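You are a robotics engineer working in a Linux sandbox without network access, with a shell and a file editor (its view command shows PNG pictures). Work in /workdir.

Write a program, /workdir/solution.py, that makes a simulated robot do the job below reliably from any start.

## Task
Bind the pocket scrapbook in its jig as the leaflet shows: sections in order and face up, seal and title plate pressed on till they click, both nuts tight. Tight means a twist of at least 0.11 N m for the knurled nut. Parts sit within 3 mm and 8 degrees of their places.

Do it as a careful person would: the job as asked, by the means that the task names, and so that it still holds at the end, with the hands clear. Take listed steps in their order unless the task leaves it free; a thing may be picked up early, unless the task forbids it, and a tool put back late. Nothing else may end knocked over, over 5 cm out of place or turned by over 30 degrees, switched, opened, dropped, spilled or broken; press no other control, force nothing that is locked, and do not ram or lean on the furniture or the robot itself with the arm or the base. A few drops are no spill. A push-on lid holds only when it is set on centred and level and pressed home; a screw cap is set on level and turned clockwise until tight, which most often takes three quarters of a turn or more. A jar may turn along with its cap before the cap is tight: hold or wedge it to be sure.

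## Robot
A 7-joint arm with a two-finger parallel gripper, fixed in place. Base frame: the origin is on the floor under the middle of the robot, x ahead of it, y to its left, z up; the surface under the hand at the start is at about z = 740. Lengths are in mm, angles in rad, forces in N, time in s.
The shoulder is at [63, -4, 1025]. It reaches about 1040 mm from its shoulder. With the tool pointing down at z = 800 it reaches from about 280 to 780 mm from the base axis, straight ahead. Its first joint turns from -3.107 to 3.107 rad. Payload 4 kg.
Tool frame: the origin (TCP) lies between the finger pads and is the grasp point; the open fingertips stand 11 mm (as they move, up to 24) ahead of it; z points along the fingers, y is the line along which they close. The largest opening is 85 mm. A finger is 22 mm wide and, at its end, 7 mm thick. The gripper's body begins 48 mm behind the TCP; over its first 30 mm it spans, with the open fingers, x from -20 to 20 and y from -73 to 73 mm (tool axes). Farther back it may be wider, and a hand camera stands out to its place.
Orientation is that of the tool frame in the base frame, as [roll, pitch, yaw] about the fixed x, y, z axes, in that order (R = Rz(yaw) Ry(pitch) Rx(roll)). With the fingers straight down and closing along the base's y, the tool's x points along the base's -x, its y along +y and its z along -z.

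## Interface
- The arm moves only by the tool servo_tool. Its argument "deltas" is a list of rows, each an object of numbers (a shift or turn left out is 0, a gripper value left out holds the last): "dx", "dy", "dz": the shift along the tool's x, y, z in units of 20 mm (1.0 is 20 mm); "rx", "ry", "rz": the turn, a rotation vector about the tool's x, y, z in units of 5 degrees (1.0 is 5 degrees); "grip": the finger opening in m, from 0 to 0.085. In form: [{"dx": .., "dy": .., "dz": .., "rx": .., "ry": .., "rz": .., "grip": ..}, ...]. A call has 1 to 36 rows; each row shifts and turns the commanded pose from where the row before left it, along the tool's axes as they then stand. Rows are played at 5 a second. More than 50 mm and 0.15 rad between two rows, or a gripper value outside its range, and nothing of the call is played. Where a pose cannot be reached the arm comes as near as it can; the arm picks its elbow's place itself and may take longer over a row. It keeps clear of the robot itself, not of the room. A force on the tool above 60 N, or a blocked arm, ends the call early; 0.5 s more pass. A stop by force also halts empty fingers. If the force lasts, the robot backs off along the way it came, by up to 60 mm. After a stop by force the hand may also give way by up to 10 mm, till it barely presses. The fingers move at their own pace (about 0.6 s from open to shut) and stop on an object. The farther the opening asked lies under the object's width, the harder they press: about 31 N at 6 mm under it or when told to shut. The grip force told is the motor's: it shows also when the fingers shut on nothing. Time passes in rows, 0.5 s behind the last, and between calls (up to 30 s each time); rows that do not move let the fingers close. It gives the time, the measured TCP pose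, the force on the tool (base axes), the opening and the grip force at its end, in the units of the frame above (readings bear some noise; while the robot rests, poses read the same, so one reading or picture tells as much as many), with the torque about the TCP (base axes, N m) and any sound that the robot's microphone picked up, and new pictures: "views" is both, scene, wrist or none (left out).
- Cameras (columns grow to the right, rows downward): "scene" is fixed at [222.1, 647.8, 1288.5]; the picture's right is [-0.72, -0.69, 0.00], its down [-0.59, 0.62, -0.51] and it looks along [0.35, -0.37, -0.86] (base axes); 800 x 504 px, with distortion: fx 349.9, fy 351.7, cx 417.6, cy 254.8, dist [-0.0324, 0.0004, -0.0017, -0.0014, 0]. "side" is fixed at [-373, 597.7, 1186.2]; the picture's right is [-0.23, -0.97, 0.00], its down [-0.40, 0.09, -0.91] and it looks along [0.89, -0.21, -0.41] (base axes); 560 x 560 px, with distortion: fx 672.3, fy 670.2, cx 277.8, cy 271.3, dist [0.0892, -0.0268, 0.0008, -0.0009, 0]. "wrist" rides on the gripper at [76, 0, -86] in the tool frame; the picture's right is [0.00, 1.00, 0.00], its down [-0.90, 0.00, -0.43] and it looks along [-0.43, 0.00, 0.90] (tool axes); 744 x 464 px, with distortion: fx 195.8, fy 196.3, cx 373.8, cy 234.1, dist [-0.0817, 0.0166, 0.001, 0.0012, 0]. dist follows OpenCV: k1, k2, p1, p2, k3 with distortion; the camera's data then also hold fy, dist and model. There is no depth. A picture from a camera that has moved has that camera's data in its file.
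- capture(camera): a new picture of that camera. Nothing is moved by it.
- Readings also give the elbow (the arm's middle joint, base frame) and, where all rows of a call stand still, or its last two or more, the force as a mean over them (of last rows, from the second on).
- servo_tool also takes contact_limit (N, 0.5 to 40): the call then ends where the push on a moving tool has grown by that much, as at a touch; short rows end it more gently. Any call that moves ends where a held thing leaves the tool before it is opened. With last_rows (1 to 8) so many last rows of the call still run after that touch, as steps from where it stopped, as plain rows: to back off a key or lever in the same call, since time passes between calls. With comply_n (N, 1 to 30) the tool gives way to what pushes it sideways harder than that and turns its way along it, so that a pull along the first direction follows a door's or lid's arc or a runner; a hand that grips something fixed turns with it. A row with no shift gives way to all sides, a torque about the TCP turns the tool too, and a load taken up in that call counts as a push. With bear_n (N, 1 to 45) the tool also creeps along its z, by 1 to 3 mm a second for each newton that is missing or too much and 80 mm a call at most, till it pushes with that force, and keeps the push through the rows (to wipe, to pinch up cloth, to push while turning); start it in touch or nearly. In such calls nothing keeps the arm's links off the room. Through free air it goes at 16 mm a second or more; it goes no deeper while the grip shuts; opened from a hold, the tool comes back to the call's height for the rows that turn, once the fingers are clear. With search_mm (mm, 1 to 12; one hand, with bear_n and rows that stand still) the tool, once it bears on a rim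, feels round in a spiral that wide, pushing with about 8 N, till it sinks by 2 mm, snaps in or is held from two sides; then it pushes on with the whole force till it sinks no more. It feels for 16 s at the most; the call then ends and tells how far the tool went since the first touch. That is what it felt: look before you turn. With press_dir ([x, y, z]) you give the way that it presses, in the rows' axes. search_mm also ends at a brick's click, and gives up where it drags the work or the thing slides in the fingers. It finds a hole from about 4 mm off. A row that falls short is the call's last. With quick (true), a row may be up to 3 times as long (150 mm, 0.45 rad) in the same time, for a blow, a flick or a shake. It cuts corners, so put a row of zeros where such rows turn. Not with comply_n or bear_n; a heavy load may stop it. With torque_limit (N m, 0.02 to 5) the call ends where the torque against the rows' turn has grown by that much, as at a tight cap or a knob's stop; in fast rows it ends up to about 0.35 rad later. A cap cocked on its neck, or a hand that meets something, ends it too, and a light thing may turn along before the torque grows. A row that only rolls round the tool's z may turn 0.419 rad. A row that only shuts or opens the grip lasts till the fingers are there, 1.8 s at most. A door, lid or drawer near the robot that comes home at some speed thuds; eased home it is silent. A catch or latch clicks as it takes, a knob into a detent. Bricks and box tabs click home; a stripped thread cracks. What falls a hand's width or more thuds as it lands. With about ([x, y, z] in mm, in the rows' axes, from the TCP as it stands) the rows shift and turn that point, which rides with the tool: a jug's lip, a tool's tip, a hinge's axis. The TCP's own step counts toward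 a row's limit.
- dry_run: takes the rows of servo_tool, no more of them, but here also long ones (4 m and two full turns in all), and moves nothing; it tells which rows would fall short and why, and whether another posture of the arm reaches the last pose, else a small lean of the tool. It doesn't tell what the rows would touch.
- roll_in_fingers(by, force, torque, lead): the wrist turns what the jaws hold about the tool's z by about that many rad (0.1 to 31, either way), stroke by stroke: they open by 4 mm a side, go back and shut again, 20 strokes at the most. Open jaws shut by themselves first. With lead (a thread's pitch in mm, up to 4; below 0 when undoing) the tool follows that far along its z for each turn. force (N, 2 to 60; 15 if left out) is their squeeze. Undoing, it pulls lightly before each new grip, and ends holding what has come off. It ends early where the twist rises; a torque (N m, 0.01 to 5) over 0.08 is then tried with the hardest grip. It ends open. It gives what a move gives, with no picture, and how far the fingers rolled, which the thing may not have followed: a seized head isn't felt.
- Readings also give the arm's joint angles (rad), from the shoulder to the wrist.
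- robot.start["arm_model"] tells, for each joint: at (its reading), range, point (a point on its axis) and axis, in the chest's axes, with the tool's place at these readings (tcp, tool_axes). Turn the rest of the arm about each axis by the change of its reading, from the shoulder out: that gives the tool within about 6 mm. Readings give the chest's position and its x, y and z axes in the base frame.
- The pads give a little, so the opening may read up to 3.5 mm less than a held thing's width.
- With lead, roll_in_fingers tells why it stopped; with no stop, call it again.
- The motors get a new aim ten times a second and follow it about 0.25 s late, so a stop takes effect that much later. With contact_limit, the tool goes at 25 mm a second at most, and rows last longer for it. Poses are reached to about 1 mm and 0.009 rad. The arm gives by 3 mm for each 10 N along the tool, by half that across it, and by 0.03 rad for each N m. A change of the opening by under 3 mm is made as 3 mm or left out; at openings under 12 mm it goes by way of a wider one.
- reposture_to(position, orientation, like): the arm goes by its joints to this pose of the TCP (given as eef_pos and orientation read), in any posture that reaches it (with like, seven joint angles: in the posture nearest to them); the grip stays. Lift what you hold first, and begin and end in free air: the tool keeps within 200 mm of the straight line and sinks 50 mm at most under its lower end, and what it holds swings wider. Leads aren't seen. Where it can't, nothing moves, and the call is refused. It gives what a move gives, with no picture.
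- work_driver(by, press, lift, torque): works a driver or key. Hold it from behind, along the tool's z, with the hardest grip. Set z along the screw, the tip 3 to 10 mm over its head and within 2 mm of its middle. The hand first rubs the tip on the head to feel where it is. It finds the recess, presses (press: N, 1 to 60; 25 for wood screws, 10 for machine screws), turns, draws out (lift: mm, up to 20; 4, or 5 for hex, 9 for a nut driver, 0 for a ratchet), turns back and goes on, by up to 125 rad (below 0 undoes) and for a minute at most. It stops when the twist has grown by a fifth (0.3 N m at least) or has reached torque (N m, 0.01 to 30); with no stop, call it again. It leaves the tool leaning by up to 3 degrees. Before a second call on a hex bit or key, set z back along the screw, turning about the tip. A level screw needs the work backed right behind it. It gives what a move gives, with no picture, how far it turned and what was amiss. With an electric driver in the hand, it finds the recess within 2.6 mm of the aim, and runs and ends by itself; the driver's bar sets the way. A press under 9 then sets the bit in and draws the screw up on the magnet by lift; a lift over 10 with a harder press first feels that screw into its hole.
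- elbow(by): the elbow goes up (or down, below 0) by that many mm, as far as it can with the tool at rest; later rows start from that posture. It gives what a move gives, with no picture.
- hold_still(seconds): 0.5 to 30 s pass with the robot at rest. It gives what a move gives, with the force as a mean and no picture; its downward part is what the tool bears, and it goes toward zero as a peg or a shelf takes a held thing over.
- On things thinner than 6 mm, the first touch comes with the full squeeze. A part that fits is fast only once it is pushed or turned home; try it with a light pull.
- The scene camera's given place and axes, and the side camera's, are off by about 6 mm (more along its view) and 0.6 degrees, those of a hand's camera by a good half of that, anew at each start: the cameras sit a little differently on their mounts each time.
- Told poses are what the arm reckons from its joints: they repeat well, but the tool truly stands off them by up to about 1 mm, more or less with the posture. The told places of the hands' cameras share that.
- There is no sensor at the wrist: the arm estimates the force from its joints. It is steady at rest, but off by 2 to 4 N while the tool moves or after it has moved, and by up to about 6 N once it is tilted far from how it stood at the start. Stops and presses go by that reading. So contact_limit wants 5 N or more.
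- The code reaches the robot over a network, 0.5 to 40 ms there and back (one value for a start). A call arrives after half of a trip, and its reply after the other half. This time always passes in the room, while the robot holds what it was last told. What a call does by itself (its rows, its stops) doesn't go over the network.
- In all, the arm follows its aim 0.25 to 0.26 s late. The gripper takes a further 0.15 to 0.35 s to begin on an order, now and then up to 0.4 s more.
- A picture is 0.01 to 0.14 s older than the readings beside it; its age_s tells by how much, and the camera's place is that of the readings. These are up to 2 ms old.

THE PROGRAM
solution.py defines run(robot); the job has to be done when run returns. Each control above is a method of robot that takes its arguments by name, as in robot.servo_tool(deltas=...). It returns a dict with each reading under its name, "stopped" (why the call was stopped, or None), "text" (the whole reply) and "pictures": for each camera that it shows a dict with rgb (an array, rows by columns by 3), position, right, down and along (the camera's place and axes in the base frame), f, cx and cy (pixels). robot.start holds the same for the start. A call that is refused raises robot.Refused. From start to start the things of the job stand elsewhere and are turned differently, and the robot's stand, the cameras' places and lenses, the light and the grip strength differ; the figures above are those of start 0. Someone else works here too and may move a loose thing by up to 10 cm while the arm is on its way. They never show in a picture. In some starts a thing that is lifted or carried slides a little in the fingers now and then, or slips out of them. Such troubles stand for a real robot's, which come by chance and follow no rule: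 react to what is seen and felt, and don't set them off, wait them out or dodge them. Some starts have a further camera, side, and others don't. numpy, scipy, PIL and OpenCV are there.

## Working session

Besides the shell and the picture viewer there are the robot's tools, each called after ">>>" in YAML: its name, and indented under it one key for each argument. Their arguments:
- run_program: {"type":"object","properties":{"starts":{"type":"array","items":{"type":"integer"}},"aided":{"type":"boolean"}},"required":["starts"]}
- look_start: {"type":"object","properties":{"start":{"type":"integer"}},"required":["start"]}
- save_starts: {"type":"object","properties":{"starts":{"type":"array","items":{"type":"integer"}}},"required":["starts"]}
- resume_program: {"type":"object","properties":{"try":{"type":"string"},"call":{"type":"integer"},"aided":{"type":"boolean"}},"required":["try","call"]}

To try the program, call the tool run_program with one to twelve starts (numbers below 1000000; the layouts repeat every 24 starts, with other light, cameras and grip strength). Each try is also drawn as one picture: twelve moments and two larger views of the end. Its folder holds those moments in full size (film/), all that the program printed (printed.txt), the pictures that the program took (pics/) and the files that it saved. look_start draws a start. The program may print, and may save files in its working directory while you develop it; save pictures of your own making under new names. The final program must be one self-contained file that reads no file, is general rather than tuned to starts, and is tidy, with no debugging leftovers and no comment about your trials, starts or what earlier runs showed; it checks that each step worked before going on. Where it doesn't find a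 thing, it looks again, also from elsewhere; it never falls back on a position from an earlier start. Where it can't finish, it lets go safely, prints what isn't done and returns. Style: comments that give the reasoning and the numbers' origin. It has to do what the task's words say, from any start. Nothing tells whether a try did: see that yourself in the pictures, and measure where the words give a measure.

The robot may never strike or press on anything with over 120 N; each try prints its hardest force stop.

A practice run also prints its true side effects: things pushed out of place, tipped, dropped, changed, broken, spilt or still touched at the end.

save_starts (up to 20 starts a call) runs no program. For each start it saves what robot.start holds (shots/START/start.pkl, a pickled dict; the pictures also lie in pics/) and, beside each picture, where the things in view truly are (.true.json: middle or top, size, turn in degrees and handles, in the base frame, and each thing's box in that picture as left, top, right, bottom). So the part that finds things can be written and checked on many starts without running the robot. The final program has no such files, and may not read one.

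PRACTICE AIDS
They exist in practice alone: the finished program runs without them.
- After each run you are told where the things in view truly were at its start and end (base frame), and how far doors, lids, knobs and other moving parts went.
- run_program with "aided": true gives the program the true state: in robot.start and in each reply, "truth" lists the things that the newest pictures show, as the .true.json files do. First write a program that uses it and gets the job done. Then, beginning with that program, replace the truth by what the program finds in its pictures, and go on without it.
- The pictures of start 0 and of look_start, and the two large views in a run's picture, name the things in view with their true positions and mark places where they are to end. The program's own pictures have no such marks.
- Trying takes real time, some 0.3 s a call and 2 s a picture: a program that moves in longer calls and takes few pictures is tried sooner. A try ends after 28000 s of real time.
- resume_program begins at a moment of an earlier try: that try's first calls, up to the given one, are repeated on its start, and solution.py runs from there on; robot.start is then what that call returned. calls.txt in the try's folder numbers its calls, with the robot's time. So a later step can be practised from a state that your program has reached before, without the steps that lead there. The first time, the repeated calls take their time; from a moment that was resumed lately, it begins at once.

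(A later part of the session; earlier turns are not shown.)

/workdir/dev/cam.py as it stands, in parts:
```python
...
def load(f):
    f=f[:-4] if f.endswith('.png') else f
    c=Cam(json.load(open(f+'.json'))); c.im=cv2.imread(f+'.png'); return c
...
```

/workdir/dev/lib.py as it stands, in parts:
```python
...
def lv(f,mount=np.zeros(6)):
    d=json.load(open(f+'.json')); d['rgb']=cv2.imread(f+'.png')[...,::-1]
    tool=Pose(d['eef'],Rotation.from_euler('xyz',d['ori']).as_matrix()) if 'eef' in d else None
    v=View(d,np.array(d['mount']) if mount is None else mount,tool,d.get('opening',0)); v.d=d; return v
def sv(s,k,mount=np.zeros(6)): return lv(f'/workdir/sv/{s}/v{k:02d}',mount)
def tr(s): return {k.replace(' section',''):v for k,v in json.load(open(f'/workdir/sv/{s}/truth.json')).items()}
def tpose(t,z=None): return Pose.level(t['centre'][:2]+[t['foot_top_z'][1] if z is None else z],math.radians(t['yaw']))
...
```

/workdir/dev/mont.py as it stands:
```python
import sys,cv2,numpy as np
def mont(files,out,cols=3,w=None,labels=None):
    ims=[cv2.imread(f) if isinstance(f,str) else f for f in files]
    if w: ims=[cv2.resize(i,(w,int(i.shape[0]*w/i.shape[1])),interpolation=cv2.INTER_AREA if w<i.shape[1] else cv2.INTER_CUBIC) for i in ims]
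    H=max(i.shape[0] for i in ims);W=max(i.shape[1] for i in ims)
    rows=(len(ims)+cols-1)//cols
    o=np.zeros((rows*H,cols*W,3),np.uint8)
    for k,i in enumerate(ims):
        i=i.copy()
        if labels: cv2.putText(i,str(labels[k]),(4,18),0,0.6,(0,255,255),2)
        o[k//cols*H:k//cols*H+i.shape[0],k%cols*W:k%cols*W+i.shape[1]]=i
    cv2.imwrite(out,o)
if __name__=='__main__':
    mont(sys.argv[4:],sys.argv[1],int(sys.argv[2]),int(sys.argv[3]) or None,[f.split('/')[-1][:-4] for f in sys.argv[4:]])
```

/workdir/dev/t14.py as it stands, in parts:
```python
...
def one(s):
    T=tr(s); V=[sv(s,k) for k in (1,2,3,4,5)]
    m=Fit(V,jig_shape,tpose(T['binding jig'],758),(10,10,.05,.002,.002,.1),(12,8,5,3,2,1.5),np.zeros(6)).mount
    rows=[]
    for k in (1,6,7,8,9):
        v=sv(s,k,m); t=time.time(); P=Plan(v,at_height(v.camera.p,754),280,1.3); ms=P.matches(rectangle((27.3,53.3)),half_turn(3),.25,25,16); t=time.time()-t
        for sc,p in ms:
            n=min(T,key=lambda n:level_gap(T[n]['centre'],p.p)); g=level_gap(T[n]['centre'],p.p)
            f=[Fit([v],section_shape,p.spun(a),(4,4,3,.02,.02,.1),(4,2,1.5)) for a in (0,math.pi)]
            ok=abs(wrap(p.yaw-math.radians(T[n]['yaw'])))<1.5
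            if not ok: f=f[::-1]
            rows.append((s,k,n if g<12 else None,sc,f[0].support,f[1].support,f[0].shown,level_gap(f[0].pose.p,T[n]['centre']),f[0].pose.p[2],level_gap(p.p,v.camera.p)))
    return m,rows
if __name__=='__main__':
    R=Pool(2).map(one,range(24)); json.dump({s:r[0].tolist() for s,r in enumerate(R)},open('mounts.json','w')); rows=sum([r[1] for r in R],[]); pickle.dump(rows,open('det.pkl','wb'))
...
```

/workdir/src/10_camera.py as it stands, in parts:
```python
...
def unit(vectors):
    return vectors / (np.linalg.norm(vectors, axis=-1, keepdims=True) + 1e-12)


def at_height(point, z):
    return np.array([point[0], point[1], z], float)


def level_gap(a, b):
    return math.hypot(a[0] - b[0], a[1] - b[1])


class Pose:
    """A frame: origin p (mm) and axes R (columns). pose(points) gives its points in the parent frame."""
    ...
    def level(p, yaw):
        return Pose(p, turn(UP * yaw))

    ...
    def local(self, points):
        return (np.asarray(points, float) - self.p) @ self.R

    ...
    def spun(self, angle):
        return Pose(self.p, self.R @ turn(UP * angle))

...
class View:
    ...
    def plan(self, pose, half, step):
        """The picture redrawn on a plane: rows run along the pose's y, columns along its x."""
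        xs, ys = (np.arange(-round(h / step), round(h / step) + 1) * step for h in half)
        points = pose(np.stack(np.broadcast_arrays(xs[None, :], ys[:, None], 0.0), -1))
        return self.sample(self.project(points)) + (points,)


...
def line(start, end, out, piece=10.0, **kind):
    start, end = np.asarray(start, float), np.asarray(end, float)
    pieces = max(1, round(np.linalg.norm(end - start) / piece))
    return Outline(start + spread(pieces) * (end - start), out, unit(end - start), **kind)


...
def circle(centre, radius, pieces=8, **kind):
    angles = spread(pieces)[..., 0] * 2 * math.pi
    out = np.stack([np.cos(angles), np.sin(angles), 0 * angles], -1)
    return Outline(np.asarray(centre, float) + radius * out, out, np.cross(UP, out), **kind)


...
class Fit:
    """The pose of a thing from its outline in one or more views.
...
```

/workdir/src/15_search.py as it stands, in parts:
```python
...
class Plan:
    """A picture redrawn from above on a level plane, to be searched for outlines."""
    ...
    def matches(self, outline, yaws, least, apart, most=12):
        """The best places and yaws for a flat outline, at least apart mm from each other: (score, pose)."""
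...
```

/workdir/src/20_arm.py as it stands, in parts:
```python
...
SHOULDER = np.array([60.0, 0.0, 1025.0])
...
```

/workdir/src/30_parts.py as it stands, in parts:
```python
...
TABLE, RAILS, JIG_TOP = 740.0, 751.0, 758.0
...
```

```bash
cd /workdir/dev; cat > t15.py <<'EOF'
from lib import *
import pickle
M=json.load(open('mounts.json'))
N=['road map','marbled','ledger','bus ticket','postage','music','blue patterned','moth','dictionary','shell','front cover']
D=[];ims=[]
for s in range(24):
    T=tr(s); V=[sv(s,k,np.array(M[str(s)])) for k in range(1,16)]; col=[]
    for n in N:
        p=tpose(T[n],755.4); first=None
        for k,v in sorted(enumerate(V,1),key=lambda kv:(kv[0] not in(6,7,8,9),level_gap(kv[1].camera.p,p.p))):
            if level_gap(v.camera.p,p.p)>1.1*(v.camera.p[2]-755): continue
            f=Fit([v],section_shape if n!='front cover' else front_shape,p,(3,3,1,.01,.01,.05),(4,2,1.5))
            if f.shown<.85: continue
            D.append((s,k,n,f.pose.p,f.pose.R))
            if first is None: first=v.plan(f.pose,(30,56),1.0)[0]
        col.append(first[::-1,:,::-1].clip(0,255).astype(np.uint8))
    ims.append(np.vstack(col))
pickle.dump(D,open('boards.pkl','wb'));print(len(D))
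cv2.imwrite('/workdir/view/a.png',np.hstack(ims))
EOF
python t15.py
```

```text
1000
```

View /workdir/view/a.png

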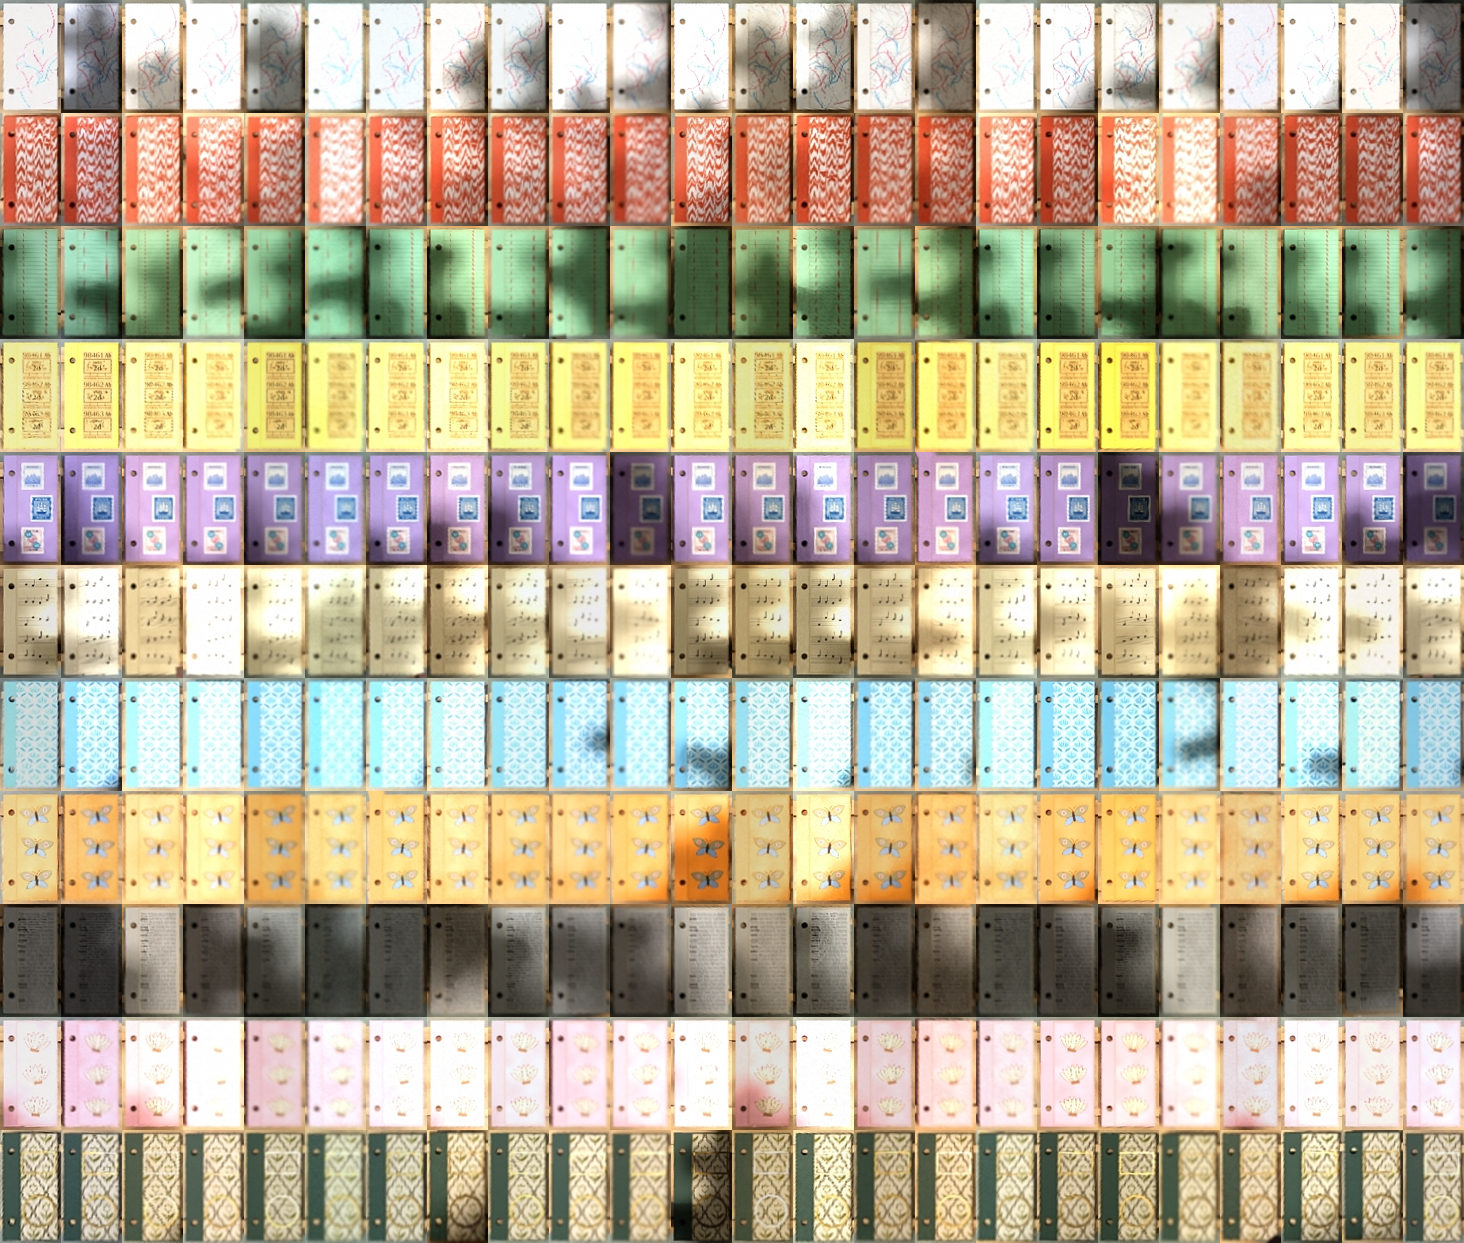

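```bash
cd /workdir/dev; cat > feat.py <<'EOF'
from lib import *
def table_colour(view,jig):
    rgb,seen,_=view.plan(Pose(at_height(jig.p,TABLE),jig.R),(380,170),2.0)
    rgb=cv2.GaussianBlur(rgb,(0,0),1); rough=cv2.GaussianBlur(np.abs(cv2.Laplacian(rgb.mean(-1),cv2.CV_32F)),(0,0),2)
    hi,lo=rgb.max(-1),rgb.min(-1)
    plain=seen&(hi<235)&(lo>.68*hi)&(rough<np.percentile(rough[seen],40))
    return np.median(rgb[plain],0)
def looks(view,pose,table):
    rgb,seen,pts=view.plan(pose,(24,49),1.0)
    x,y=pose.local(pts)[...,0],pose.local(pts)[...,1]
    L=np.log(rgb.clip(0,255)+8)
    spine=seen&(x<-12)&(np.abs(np.abs(y)-35)>7); page=seen&(x>-6)
    s=L[spine]; s=s[s.sum(1)<=np.percentile(s.sum(1),30)]
    paper=np.median(s,0)-np.log(table+8)
    m=page.astype(np.float32)[...,None]
    base=cv2.GaussianBlur(L*m,(0,0),4)/np.maximum(cv2.GaussianBlur(m,(0,0),4),1e-3)[...,None]
    r=(L-base)[page]; lum=r.mean(1); size=np.sqrt((r**2).mean())
    ink=r[lum<=np.percentile(lum,6)].mean(0); ink=ink/np.abs(ink).mean()
    tint=np.sqrt(((r-lum[:,None])**2).mean())/size
    pg=L[page].mean(0)-L[spine].mean(0)
    return np.r_[paper[0]-paper[1],paper[2]-paper[1],np.percentile(L[spine].mean(1),80)-np.log(table+8).mean(),np.log(size),ink[0]-ink[1],ink[2]-ink[1],tint,pg[0]-pg[1],pg[2]-pg[1]]
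N=['road map','marbled','ledger','bus ticket','postage','music','blue patterned','moth','dictionary','shell','front cover']
if __name__=='__main__':
    import pickle
    M=json.load(open('mounts.json')); D=pickle.load(open('boards.pkl','rb')); X=[];Y=[];S=[];K=[]
    for s in range(24):
        m=np.array(M[str(s)]); V={k:sv(s,k,m) for k in range(1,16)}; tb=table_colour(V[1],tpose(tr(s)['binding jig']))
        print(tb.round(),end=' ')
        for _,k,n,p,R in [d for d in D if d[0]==s]:
            X.append(looks(V[k],Pose(p,R),tb)); Y.append(N.index(n)); S.append(s);K.append(k)
    X,Y,S,K=map(np.array,(X,Y,S,K)); np.savez('feat.npz',X=X,Y=Y,S=S,K=K); print()
    for i,n in enumerate(N): print(f'{n:15s}',(Y==i).sum(),np.median(X[Y==i],0),X[Y==i].std(0))
    def cost(x,mu,sd): return (2.5*np.log1p(((x[:,None]-mu)/sd)**2/4)+np.log(sd)).sum(-1)
    for nm,shared in (('own',0),('shared',1)):
        C=np.zeros((len(X),11))
        for s in range(24):
            tr_=S!=s; mu=np.array([np.median(X[tr_&(Y==i)],0) for i in range(11)]); sd=np.array([X[tr_&(Y==i)].std(0) for i in range(11)])
            if shared: sd=np.broadcast_to(np.sqrt((sd**2).mean(0)),sd.shape)
            C[S==s]=cost(X[S==s],mu,sd)
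        own=C[np.arange(len(X)),Y]; C2=C.copy(); C2[np.arange(len(X)),Y]=1e9; mg=C2.min(1)-own
        print(nm,'errors',(mg<0).sum(),'margin pct',np.percentile(mg,[.5,2,5,50]),[(int(S[i]),int(K[i]),N[Y[i]][:4],N[C2[i].argmin()][:4],round(mg[i],1)) for i in np.argsort(mg)[:10]])
EOF
python feat.py
```

```text
[155. 164. 158.] [152. 163. 164.] [168. 167. 146.] [207. 209. 192.] [151. 159. 146.] [156. 173. 161.] [162. 175. 165.] [210. 209. 183.] [160. 167. 152.] [184. 191. 177.] [173. 174. 157.] [187. 190. 169.] [169. 165. 135.] [189. 194. 174.] [137. 137. 122.] [171. 165. 139.] [159. 169. 155.] [157. 159. 142.] [146. 151. 131.] [179. 183. 158.] [173. 168. 146.] [200. 208. 189.] [164. 171. 156.] [166. 172. 161.] 
road map        97 [ 0.05  0.05  0.32 -3.    0.15  0.13  0.32  0.    0.01] [0.03 0.05 0.29 0.84 0.14 0.19 0.09 0.01 0.02]
marbled         74 [ 0.81 -0.25  0.02 -1.78  0.81 -0.37  0.45 -0.35  0.17] [0.16 0.07 0.18 0.41 0.07 0.06 0.03 0.06 0.04]
ledger          68 [-0.26 -0.21  0.13 -2.99  0.63 -0.19  0.41  0.01 -0.  ] [0.05 0.08 0.34 0.47 0.25 0.13 0.07 0.02 0.05]
bus ticket      104 [ 0.03 -0.41  0.25 -2.47  0.24 -0.49  0.35  0.1  -0.02] [0.03 0.18 0.06 0.29 0.1  0.11 0.07 0.03 0.09]
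postage         78 [ 0.21  0.37  0.12 -2.15 -0.63  0.26  0.37 -0.13 -0.11] [0.04 0.03 0.33 0.22 0.06 0.04 0.04 0.02 0.02]
music           106 [ 0.06 -0.01  0.36 -2.73  0.08 -0.23  0.18  0.   -0.  ] [0.06 0.12 0.22 0.88 0.09 0.26 0.13 0.02 0.05]
blue patterned  159 [-0.39  0.22  0.24 -2.83 -0.69  0.17  0.5   0.19 -0.05] [0.1  0.07 0.08 0.54 0.33 0.1  0.11 0.05 0.04]
moth            58 [ 0.21 -0.4   0.15 -2.41  0.19 -0.15  0.53 -0.03  0.09] [0.1  0.13 0.06 0.23 0.08 0.11 0.09 0.03 0.03]
dictionary      59 [ 0.06  0.02  0.05 -3.18  0.03 -0.04  0.11 -0.01  0.01] [0.02 0.04 0.41 0.26 0.03 0.04 0.04 0.01 0.01]
shell           71 [ 0.11  0.11  0.37 -3.32  0.55 -0.44  0.43 -0.03 -0.04] [0.07 0.02 0.07 0.27 0.13 0.15 0.06 0.02 0.01]
front cover     126 [-0.22 -0.1  -0.8  -1.63  0.13 -0.42  0.23  0.34 -0.06] [0.03 0.02 0.18 0.37 0.04 0.09 0.04 0.04 0.05]
own errors 47 margin pct [-2.83 -1.17  0.07 14.1 ] [(19, 1, 'musi', 'shel', np.float64(-6.6)), (0, 1, 'musi', 'dict', np.float64(-6.0)), (13, 8, 'moth', 'bus ', np.float64(-5.9)), (1, 9, 'musi', 'dict', np.float64(-4.5)), (1, 10, 'musi', 'dict', np.float64(-3.9)), (3, 10, 'musi', 'road', np.float64(-2.8)), (22, 1, 'musi', 'dict', np.float64(-2.5)), (5, 9, 'musi', 'road', np.float64(-2.4)), (5, 1, 'musi', 'road', np.float64(-2.2)), (16, 8, 'musi', 'moth', np.float64(-2.0))]
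shared errors 39 margin pct [-3.54 -0.85  0.46 10.32] [(19, 1, 'musi', 'shel', np.float64(-5.6)), (19, 1, 'road', 'shel', np.float64(-4.9)), (13, 8, 'moth', 'bus ', np.float64(-4.5)), (5, 9, 'musi', 'shel', np.float64(-4.4)), (15, 9, 'musi', 'shel', np.float64(-4.3)), (10, 1, 'musi', 'shel', np.float64(-3.5)), (8, 1, 'musi', 'shel', np.float64(-3.2)), (3, 1, 'bus ', 'shel', np.float64(-3.1)), (3, 10, 'musi', 'shel', np.float64(-3.0)), (7, 1, 'bus ', 'shel', np.float64(-2.9))]
```

```bash
cd /workdir/dev; cat > t16.py <<'EOF'
from lib import *
import pickle
from multiprocessing import Pool
cv2.setNumThreads(1)
M=json.load(open('mounts.json'))
NUT=circle((0,0,0),8,8)+circle((0,0,0),2.6,4,sign=1,weight=1.5)
def one(s):
    T=tr(s); J=tpose(T['binding jig']); J=J.spun(math.pi) if s in(8,11) else J; m=np.array(M[str(s)]); C=[]
    for k in (1,6,7,8,9,14,15):
        v=sv(s,k,m); P=Plan(v,at_height(v.camera.p,750.5),330,.9)
        for sc,p in P.matches(NUT,[0],.25,12,14):
            rgb,seen,pts=v.plan(p,(8,8),.5); r=np.linalg.norm(pts-p.p,axis=-1); bore=rgb[r<1.6].mean(0); ring=np.median(rgb[(r>4)&(r<6.5)],0)
            q=J.local(p.p)
            if abs(q[0])<480 and abs(q[1])<260: C.append((sc,k,q,bore.mean()/ring.mean(),ring,p.p,rgb))
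    C.sort(key=lambda c:-c[0]+(c[3]>.75)); out=[]
    for c in C:
        if all(level_gap(c[2],o[2])>14 for o in out): out.append(c)
    return out[:4]
R=Pool(2).map(one,range(24)); ims=[]
for s,o in enumerate(R):
    print(s,' | '.join(f"{c[0]:.2f} v{c[1]} ({c[2][0]:.0f},{c[2][1]:.0f}) r{level_gap(c[5],SHOULDER):.0f} b{c[3]:.2f}" for c in o))
    ims.append(np.vstack([cv2.resize(c[6][::-1,:,::-1].clip(0,255).astype(np.uint8),(60,60)) for c in o]))
cv2.imwrite('/workdir/view/a.png',np.hstack(ims)); json.dump([[c[5].tolist() for c in o[:2]] for o in R],open('nuts.json','w'))
EOF
python t16.py
```

```text
0 0.86 v7 (75,123) r738 b0.06 | 0.84 v14 (-149,125) r633 b0.04 | 0.56 v14 (-50,133) r680 b0.14 | 0.51 v1 (20,125) r708 b0.17
1 0.83 v14 (-115,149) r668 b0.09 | 0.82 v7 (342,137) r932 b0.07 | 0.55 v14 (-39,127) r680 b0.15 | 0.50 v7 (29,124) r713 b0.01
2 0.80 v1 (-147,149) r656 b0.15 | 0.79 v15 (194,-208) r617 b0.18 | 0.54 v14 (-67,112) r654 b0.14 | 0.51 v1 (2,128) r702 b0.16
3 0.85 v8 (-370,27) r655 b0.21 | 0.79 v8 (-15,-100) r489 b0.29 | 0.55 v14 (-36,111) r694 b0.16 | 0.51 v7 (296,-22) r693 b0.35
4 0.87 v9 (-406,115) r525 b0.41 | 0.83 v6 (126,-185) r549 b0.37 | 0.55 v14 (-21,169) r678 b0.16 | 0.50 v7 (46,159) r708 b0.07
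5 0.87 v7 (167,128) r759 b0.40 | 0.79 v14 (-156,192) r653 b0.30 | 0.51 v7 (104,169) r750 b0.14 | 0.50 v14 (-246,131) r573 b0.36
6 0.83 v7 (289,115) r877 b0.21 | 0.82 v14 (-207,173) r662 b0.12 | 0.57 v14 (-38,132) r685 b0.15 | 0.50 v1 (30,116) r707 b0.26
7 0.82 v9 (-246,221) r720 b0.12 | 0.75 v6 (399,-83) r856 b0.22 | 0.51 v7 (64,128) r747 b0.07 | 0.51 v7 (-7,130) r711 b0.06
8 0.83 v14 (-206,126) r648 b0.16 | 0.77 v6 (397,-100) r809 b0.25 | 0.54 v14 (-36,143) r709 b0.17 | 0.52 v1 (32,122) r717 b0.21
9 0.89 v7 (192,140) r795 b0.26 | 0.82 v1 (-70,100) r677 b0.35 | 0.57 v14 (-41,161) r741 b0.19 | 0.52 v6 (310,-175) r617 b0.33
10 0.85 v14 (-96,178) r710 b0.27 | 0.78 v14 (-185,165) r692 b0.30 | 0.60 v6 (-183,-71) r456 b0.34 | 0.56 v14 (-8,150) r699 b0.25
11 0.85 v9 (-361,29) r529 b0.27 | 0.84 v7 (114,126) r764 b0.16 | 0.53 v14 (-8,133) r707 b0.24 | 0.53 v1 (64,132) r741 b0.11
12 0.83 v1 (-221,157) r640 b0.12 | 0.81 v15 (234,-178) r473 b0.15 | 0.58 v15 (-231,-99) r391 b0.16 | 0.55 v14 (-13,128) r617 b0.12
13 0.86 v1 (-144,138) r644 b0.10 | 0.84 v14 (87,137) r744 b0.19 | 0.53 v14 (-31,128) r677 b0.29 | 0.51 v1 (40,118) r703 b0.18
14 0.91 v7 (177,117) r754 b0.23 | 0.86 v14 (-135,87) r664 b0.16 | 0.54 v14 (-69,110) r688 b0.10 | 0.53 v6 (-183,-90) r491 b0.33
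15 0.84 v7 (266,142) r819 b0.30 | 0.82 v14 (-187,136) r657 b0.14 | 0.55 v14 (-31,132) r677 b0.14 | 0.53 v6 (44,-117) r479 b0.49
16 0.85 v7 (137,130) r722 b0.23 | 0.82 v9 (-256,144) r614 b0.17 | 0.60 v14 (-57,120) r625 b0.20 | 0.50 v6 (265,-34) r687 b0.09
17 0.87 v7 (115,111) r737 b0.08 | 0.84 v14 (-171,107) r634 b0.07 | 0.58 v14 (-38,129) r688 b0.17 | 0.50 v7 (309,50) r809 b0.08
18 0.86 v6 (381,-142) r606 b0.14 | 0.74 v15 (-195,-211) r468 b0.15 | 0.53 v14 (-35,141) r770 b0.10 | 0.51 v14 (33,122) r750 b0.03
19 0.88 v7 (193,94) r788 b0.38 | 0.79 v9 (-247,193) r637 b0.29 | 0.58 v14 (84,151) r752 b0.37 | 0.53 v15 (-238,-14) r441 b0.16
20 0.83 v1 (-62,157) r676 b0.23 | 0.81 v14 (209,222) r868 b0.14 | 0.54 v7 (84,130) r720 b0.06 | 0.53 v14 (22,161) r715 b0.33
21 0.86 v7 (159,133) r799 b0.19 | 0.83 v1 (-105,153) r675 b0.16 | 0.52 v14 (-13,169) r730 b0.19 | 0.51 v1 (49,135) r733 b0.13
22 0.85 v9 (-249,137) r618 b0.12 | 0.82 v1 (139,93) r755 b0.20 | 0.52 v14 (-0,107) r683 b0.33 | 0.51 v1 (72,110) r726 b0.21
23 0.87 v7 (226,162) r742 b0.24 | 0.82 v14 (-110,134) r764 b0.15 | 0.54 v14 (-47,139) r748 b0.22 | 0.52 v1 (23,126) r718 b0.25
```

View /workdir/view/a.png

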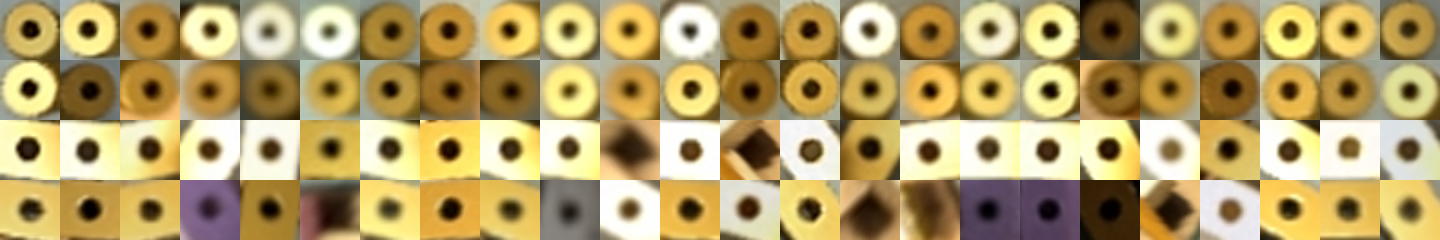

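```bash
cd /workdir/dev; cat > t17.py <<'EOF'
from lib import *
import pickle
M=json.load(open('mounts.json')); NU=json.load(open('nuts.json')); ims=[];L=[]
for s,i,k in ((7,1,6),(8,1,6),(18,0,6),(1,1,7),(20,1,7),(5,1,14),(7,0,9),(19,1,9),(10,0,14),(3,1,15),(2,1,6),(18,1,8)):
    T=tr(s); J=tpose(T['binding jig']); J=J.spun(math.pi) if s in(8,11) else J
    v=sv(s,k,np.array(M[str(s)])); p=Pose(at_height(NU[s][i],740),J.R); im=v.plan(p,(110,90),.6)[0][::-1,:,::-1].clip(0,255).astype(np.uint8).copy()
    H,W=im.shape[:2]
    for x in range(-100,101,20): cv2.line(im,(int(W/2+x/.6),H),(int(W/2+x/.6),H-8),(255,255,0),1); cv2.line(im,(0,int(H/2+x/.6)),(8,int(H/2+x/.6)),(255,255,0),1)
    d=unit(at_height(p.local(SHOULDER),0)); cv2.arrowedLine(im,(int(W/2+d[0]*25),int(H/2-d[1]*25)),(int(W/2+d[0]*80),int(H/2-d[1]*80)),(0,0,255),1); ims.append(im); L.append(s)
mont(ims,'/workdir/view/a.png',4,None,L)
EOF
python t17.py
```

```text
(no output)
```

View /workdir/view/a.png

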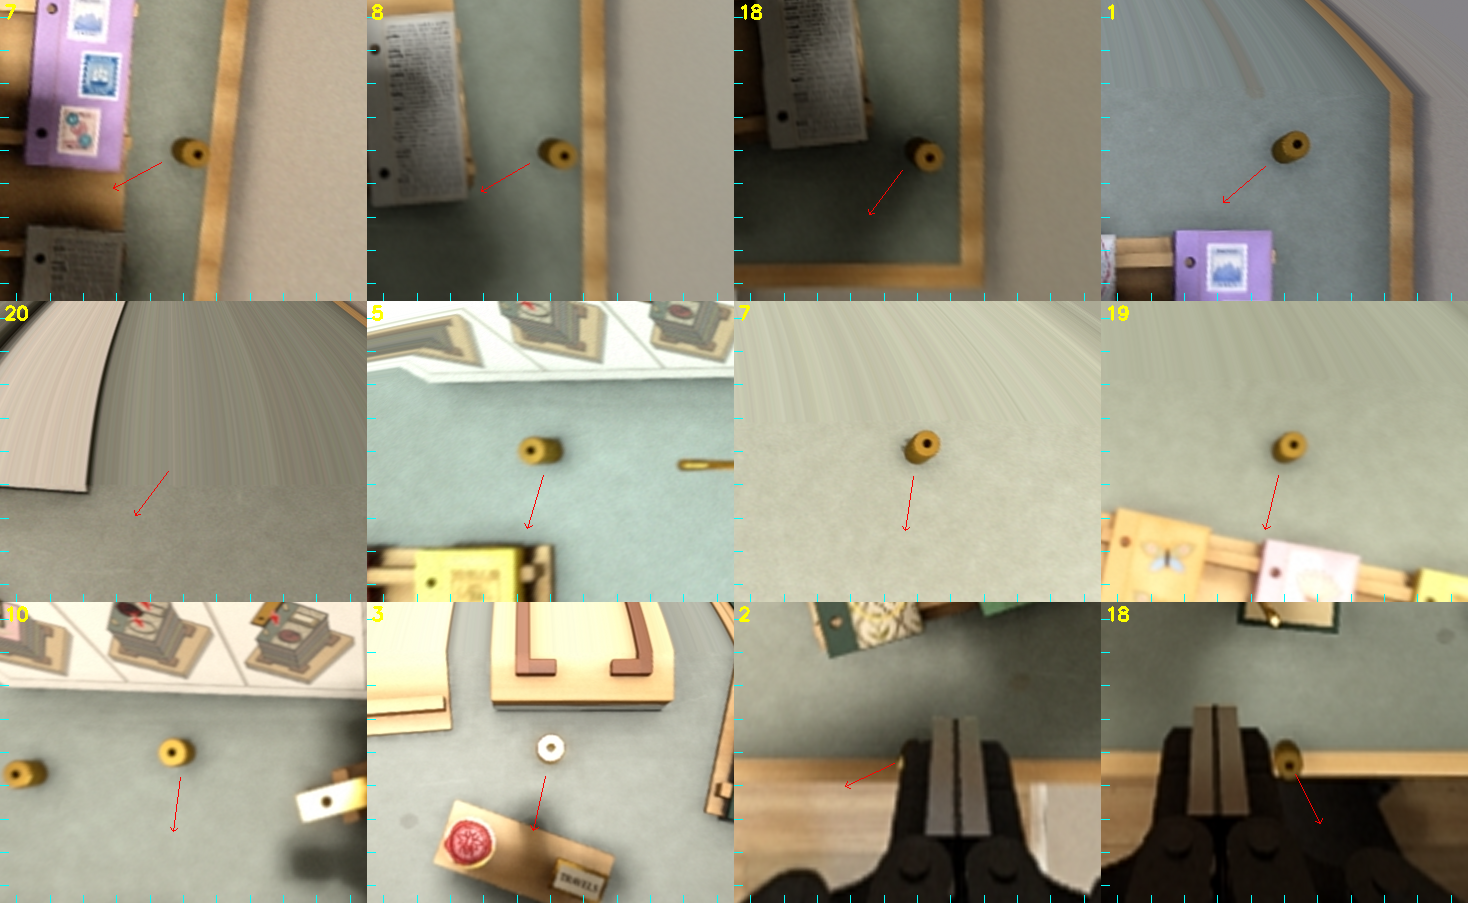

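```bash
cd /workdir/dev
cat > t18.py <<'EOF'
from lib import *
M=json.load(open('mounts.json'))
def ov(v,pose,half,step,gain=1):
    im=(v.plan(pose,half,step)[0][::-1,:,::-1]*gain).clip(0,255).astype(np.uint8).copy();H,W=im.shape[:2]
    for x in range(-100,101,5):
        cv2.line(im,(int(W/2+x/step),0),(int(W/2+x/step),5 if x else 15),(255,255,0),1);cv2.line(im,(0,int(H/2+x/step)),(5 if x else 15,int(H/2+x/step)),(255,255,0),1)
    return im
ims=[]
for s in (0,3,4,8,13,18):
    v=sv(s,15,np.array(M[str(s)])); ims.append(ov(v,tpose(tr(s)['bee seal medallion'],757),(19,19),.155))
for s in (0,3,4,8,13,18):
    v=sv(s,15,np.array(M[str(s)])); ims.append(ov(v,tpose(tr(s)['title plate'],756),(19,19),.155))
F=sorted(glob.glob('/workdir/runs/016_start0/v*.png')); V=[lv(f[:-4],None) for f in F]
for k,g in ((4,1),(10,1),(11,2),(12,2.5)): ims.append(ov(V[k],Pose.level([380.4,350,758],.087),(19,19),.155,g))
for k,g in ((4,1),(5,2)): ims.append(ov(V[k],Pose.level([443.4,356,757],.087),(19,19),.155,g))
mont(ims,'/workdir/view/a.png',6)
EOF
python t18.py
```

```text
(no output)
```

View /workdir/view/a.png

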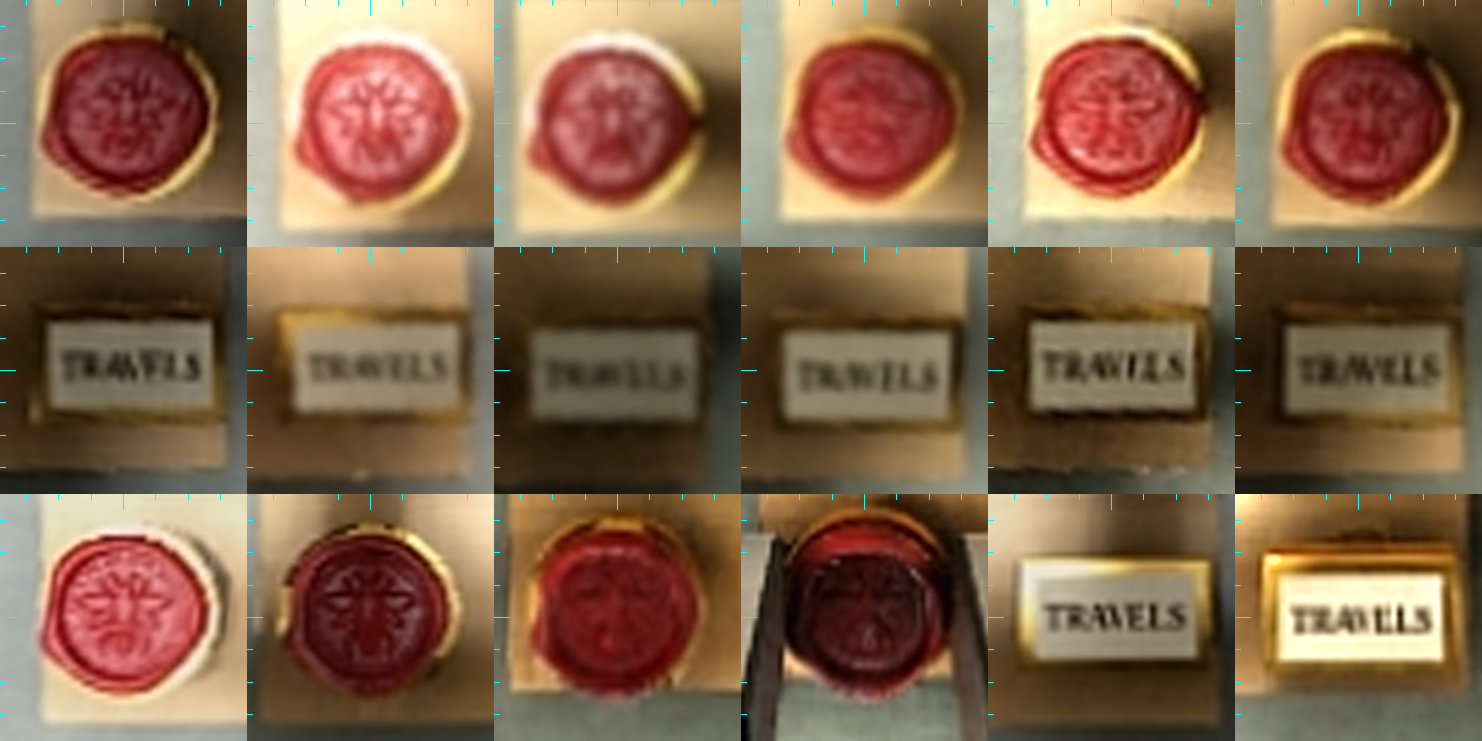

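```bash
cd /workdir; ls; wc -l src/*.py dev/*.py
```

```text
__pycache__
dev
pics
runs
shots
solution.py
src
start0
sv
view
    9 src/00_head.py
  322 src/10_camera.py
   55 src/15_search.py
  104 src/20_arm.py
   42 src/30_parts.py
   31 dev/cam.py
   31 dev/e1.py
   18 dev/e2.py
   58 dev/e3.py
   25 dev/e4.py
   22 dev/e5.py
   19 dev/e6.py
   24 dev/e7.py
   26 dev/e8.py
   21 dev/e9.py
   36 dev/ex.py
   41 dev/feat.py
   23 dev/lib.py
   14 dev/mont.py
   23 dev/mosaic.py
   27 dev/t1.py
    8 dev/t10.py
   11 dev/t11.py
   14 dev/t12.py
   15 dev/t13.py
   22 dev/t14.py
   19 dev/t15.py
   23 dev/t16.py
   10 dev/t17.py
   16 dev/t18.py
   52 dev/t2.py
    8 dev/t3.py
   30 dev/t4.py
    7 dev/t5.py
   18 dev/t6.py
    8 dev/t7.py
   12 dev/t8.py
    8 dev/t9.py
    6 dev/truth.py
   15 dev/xdev.py
   30 dev/xlib.py
 1303 total
```

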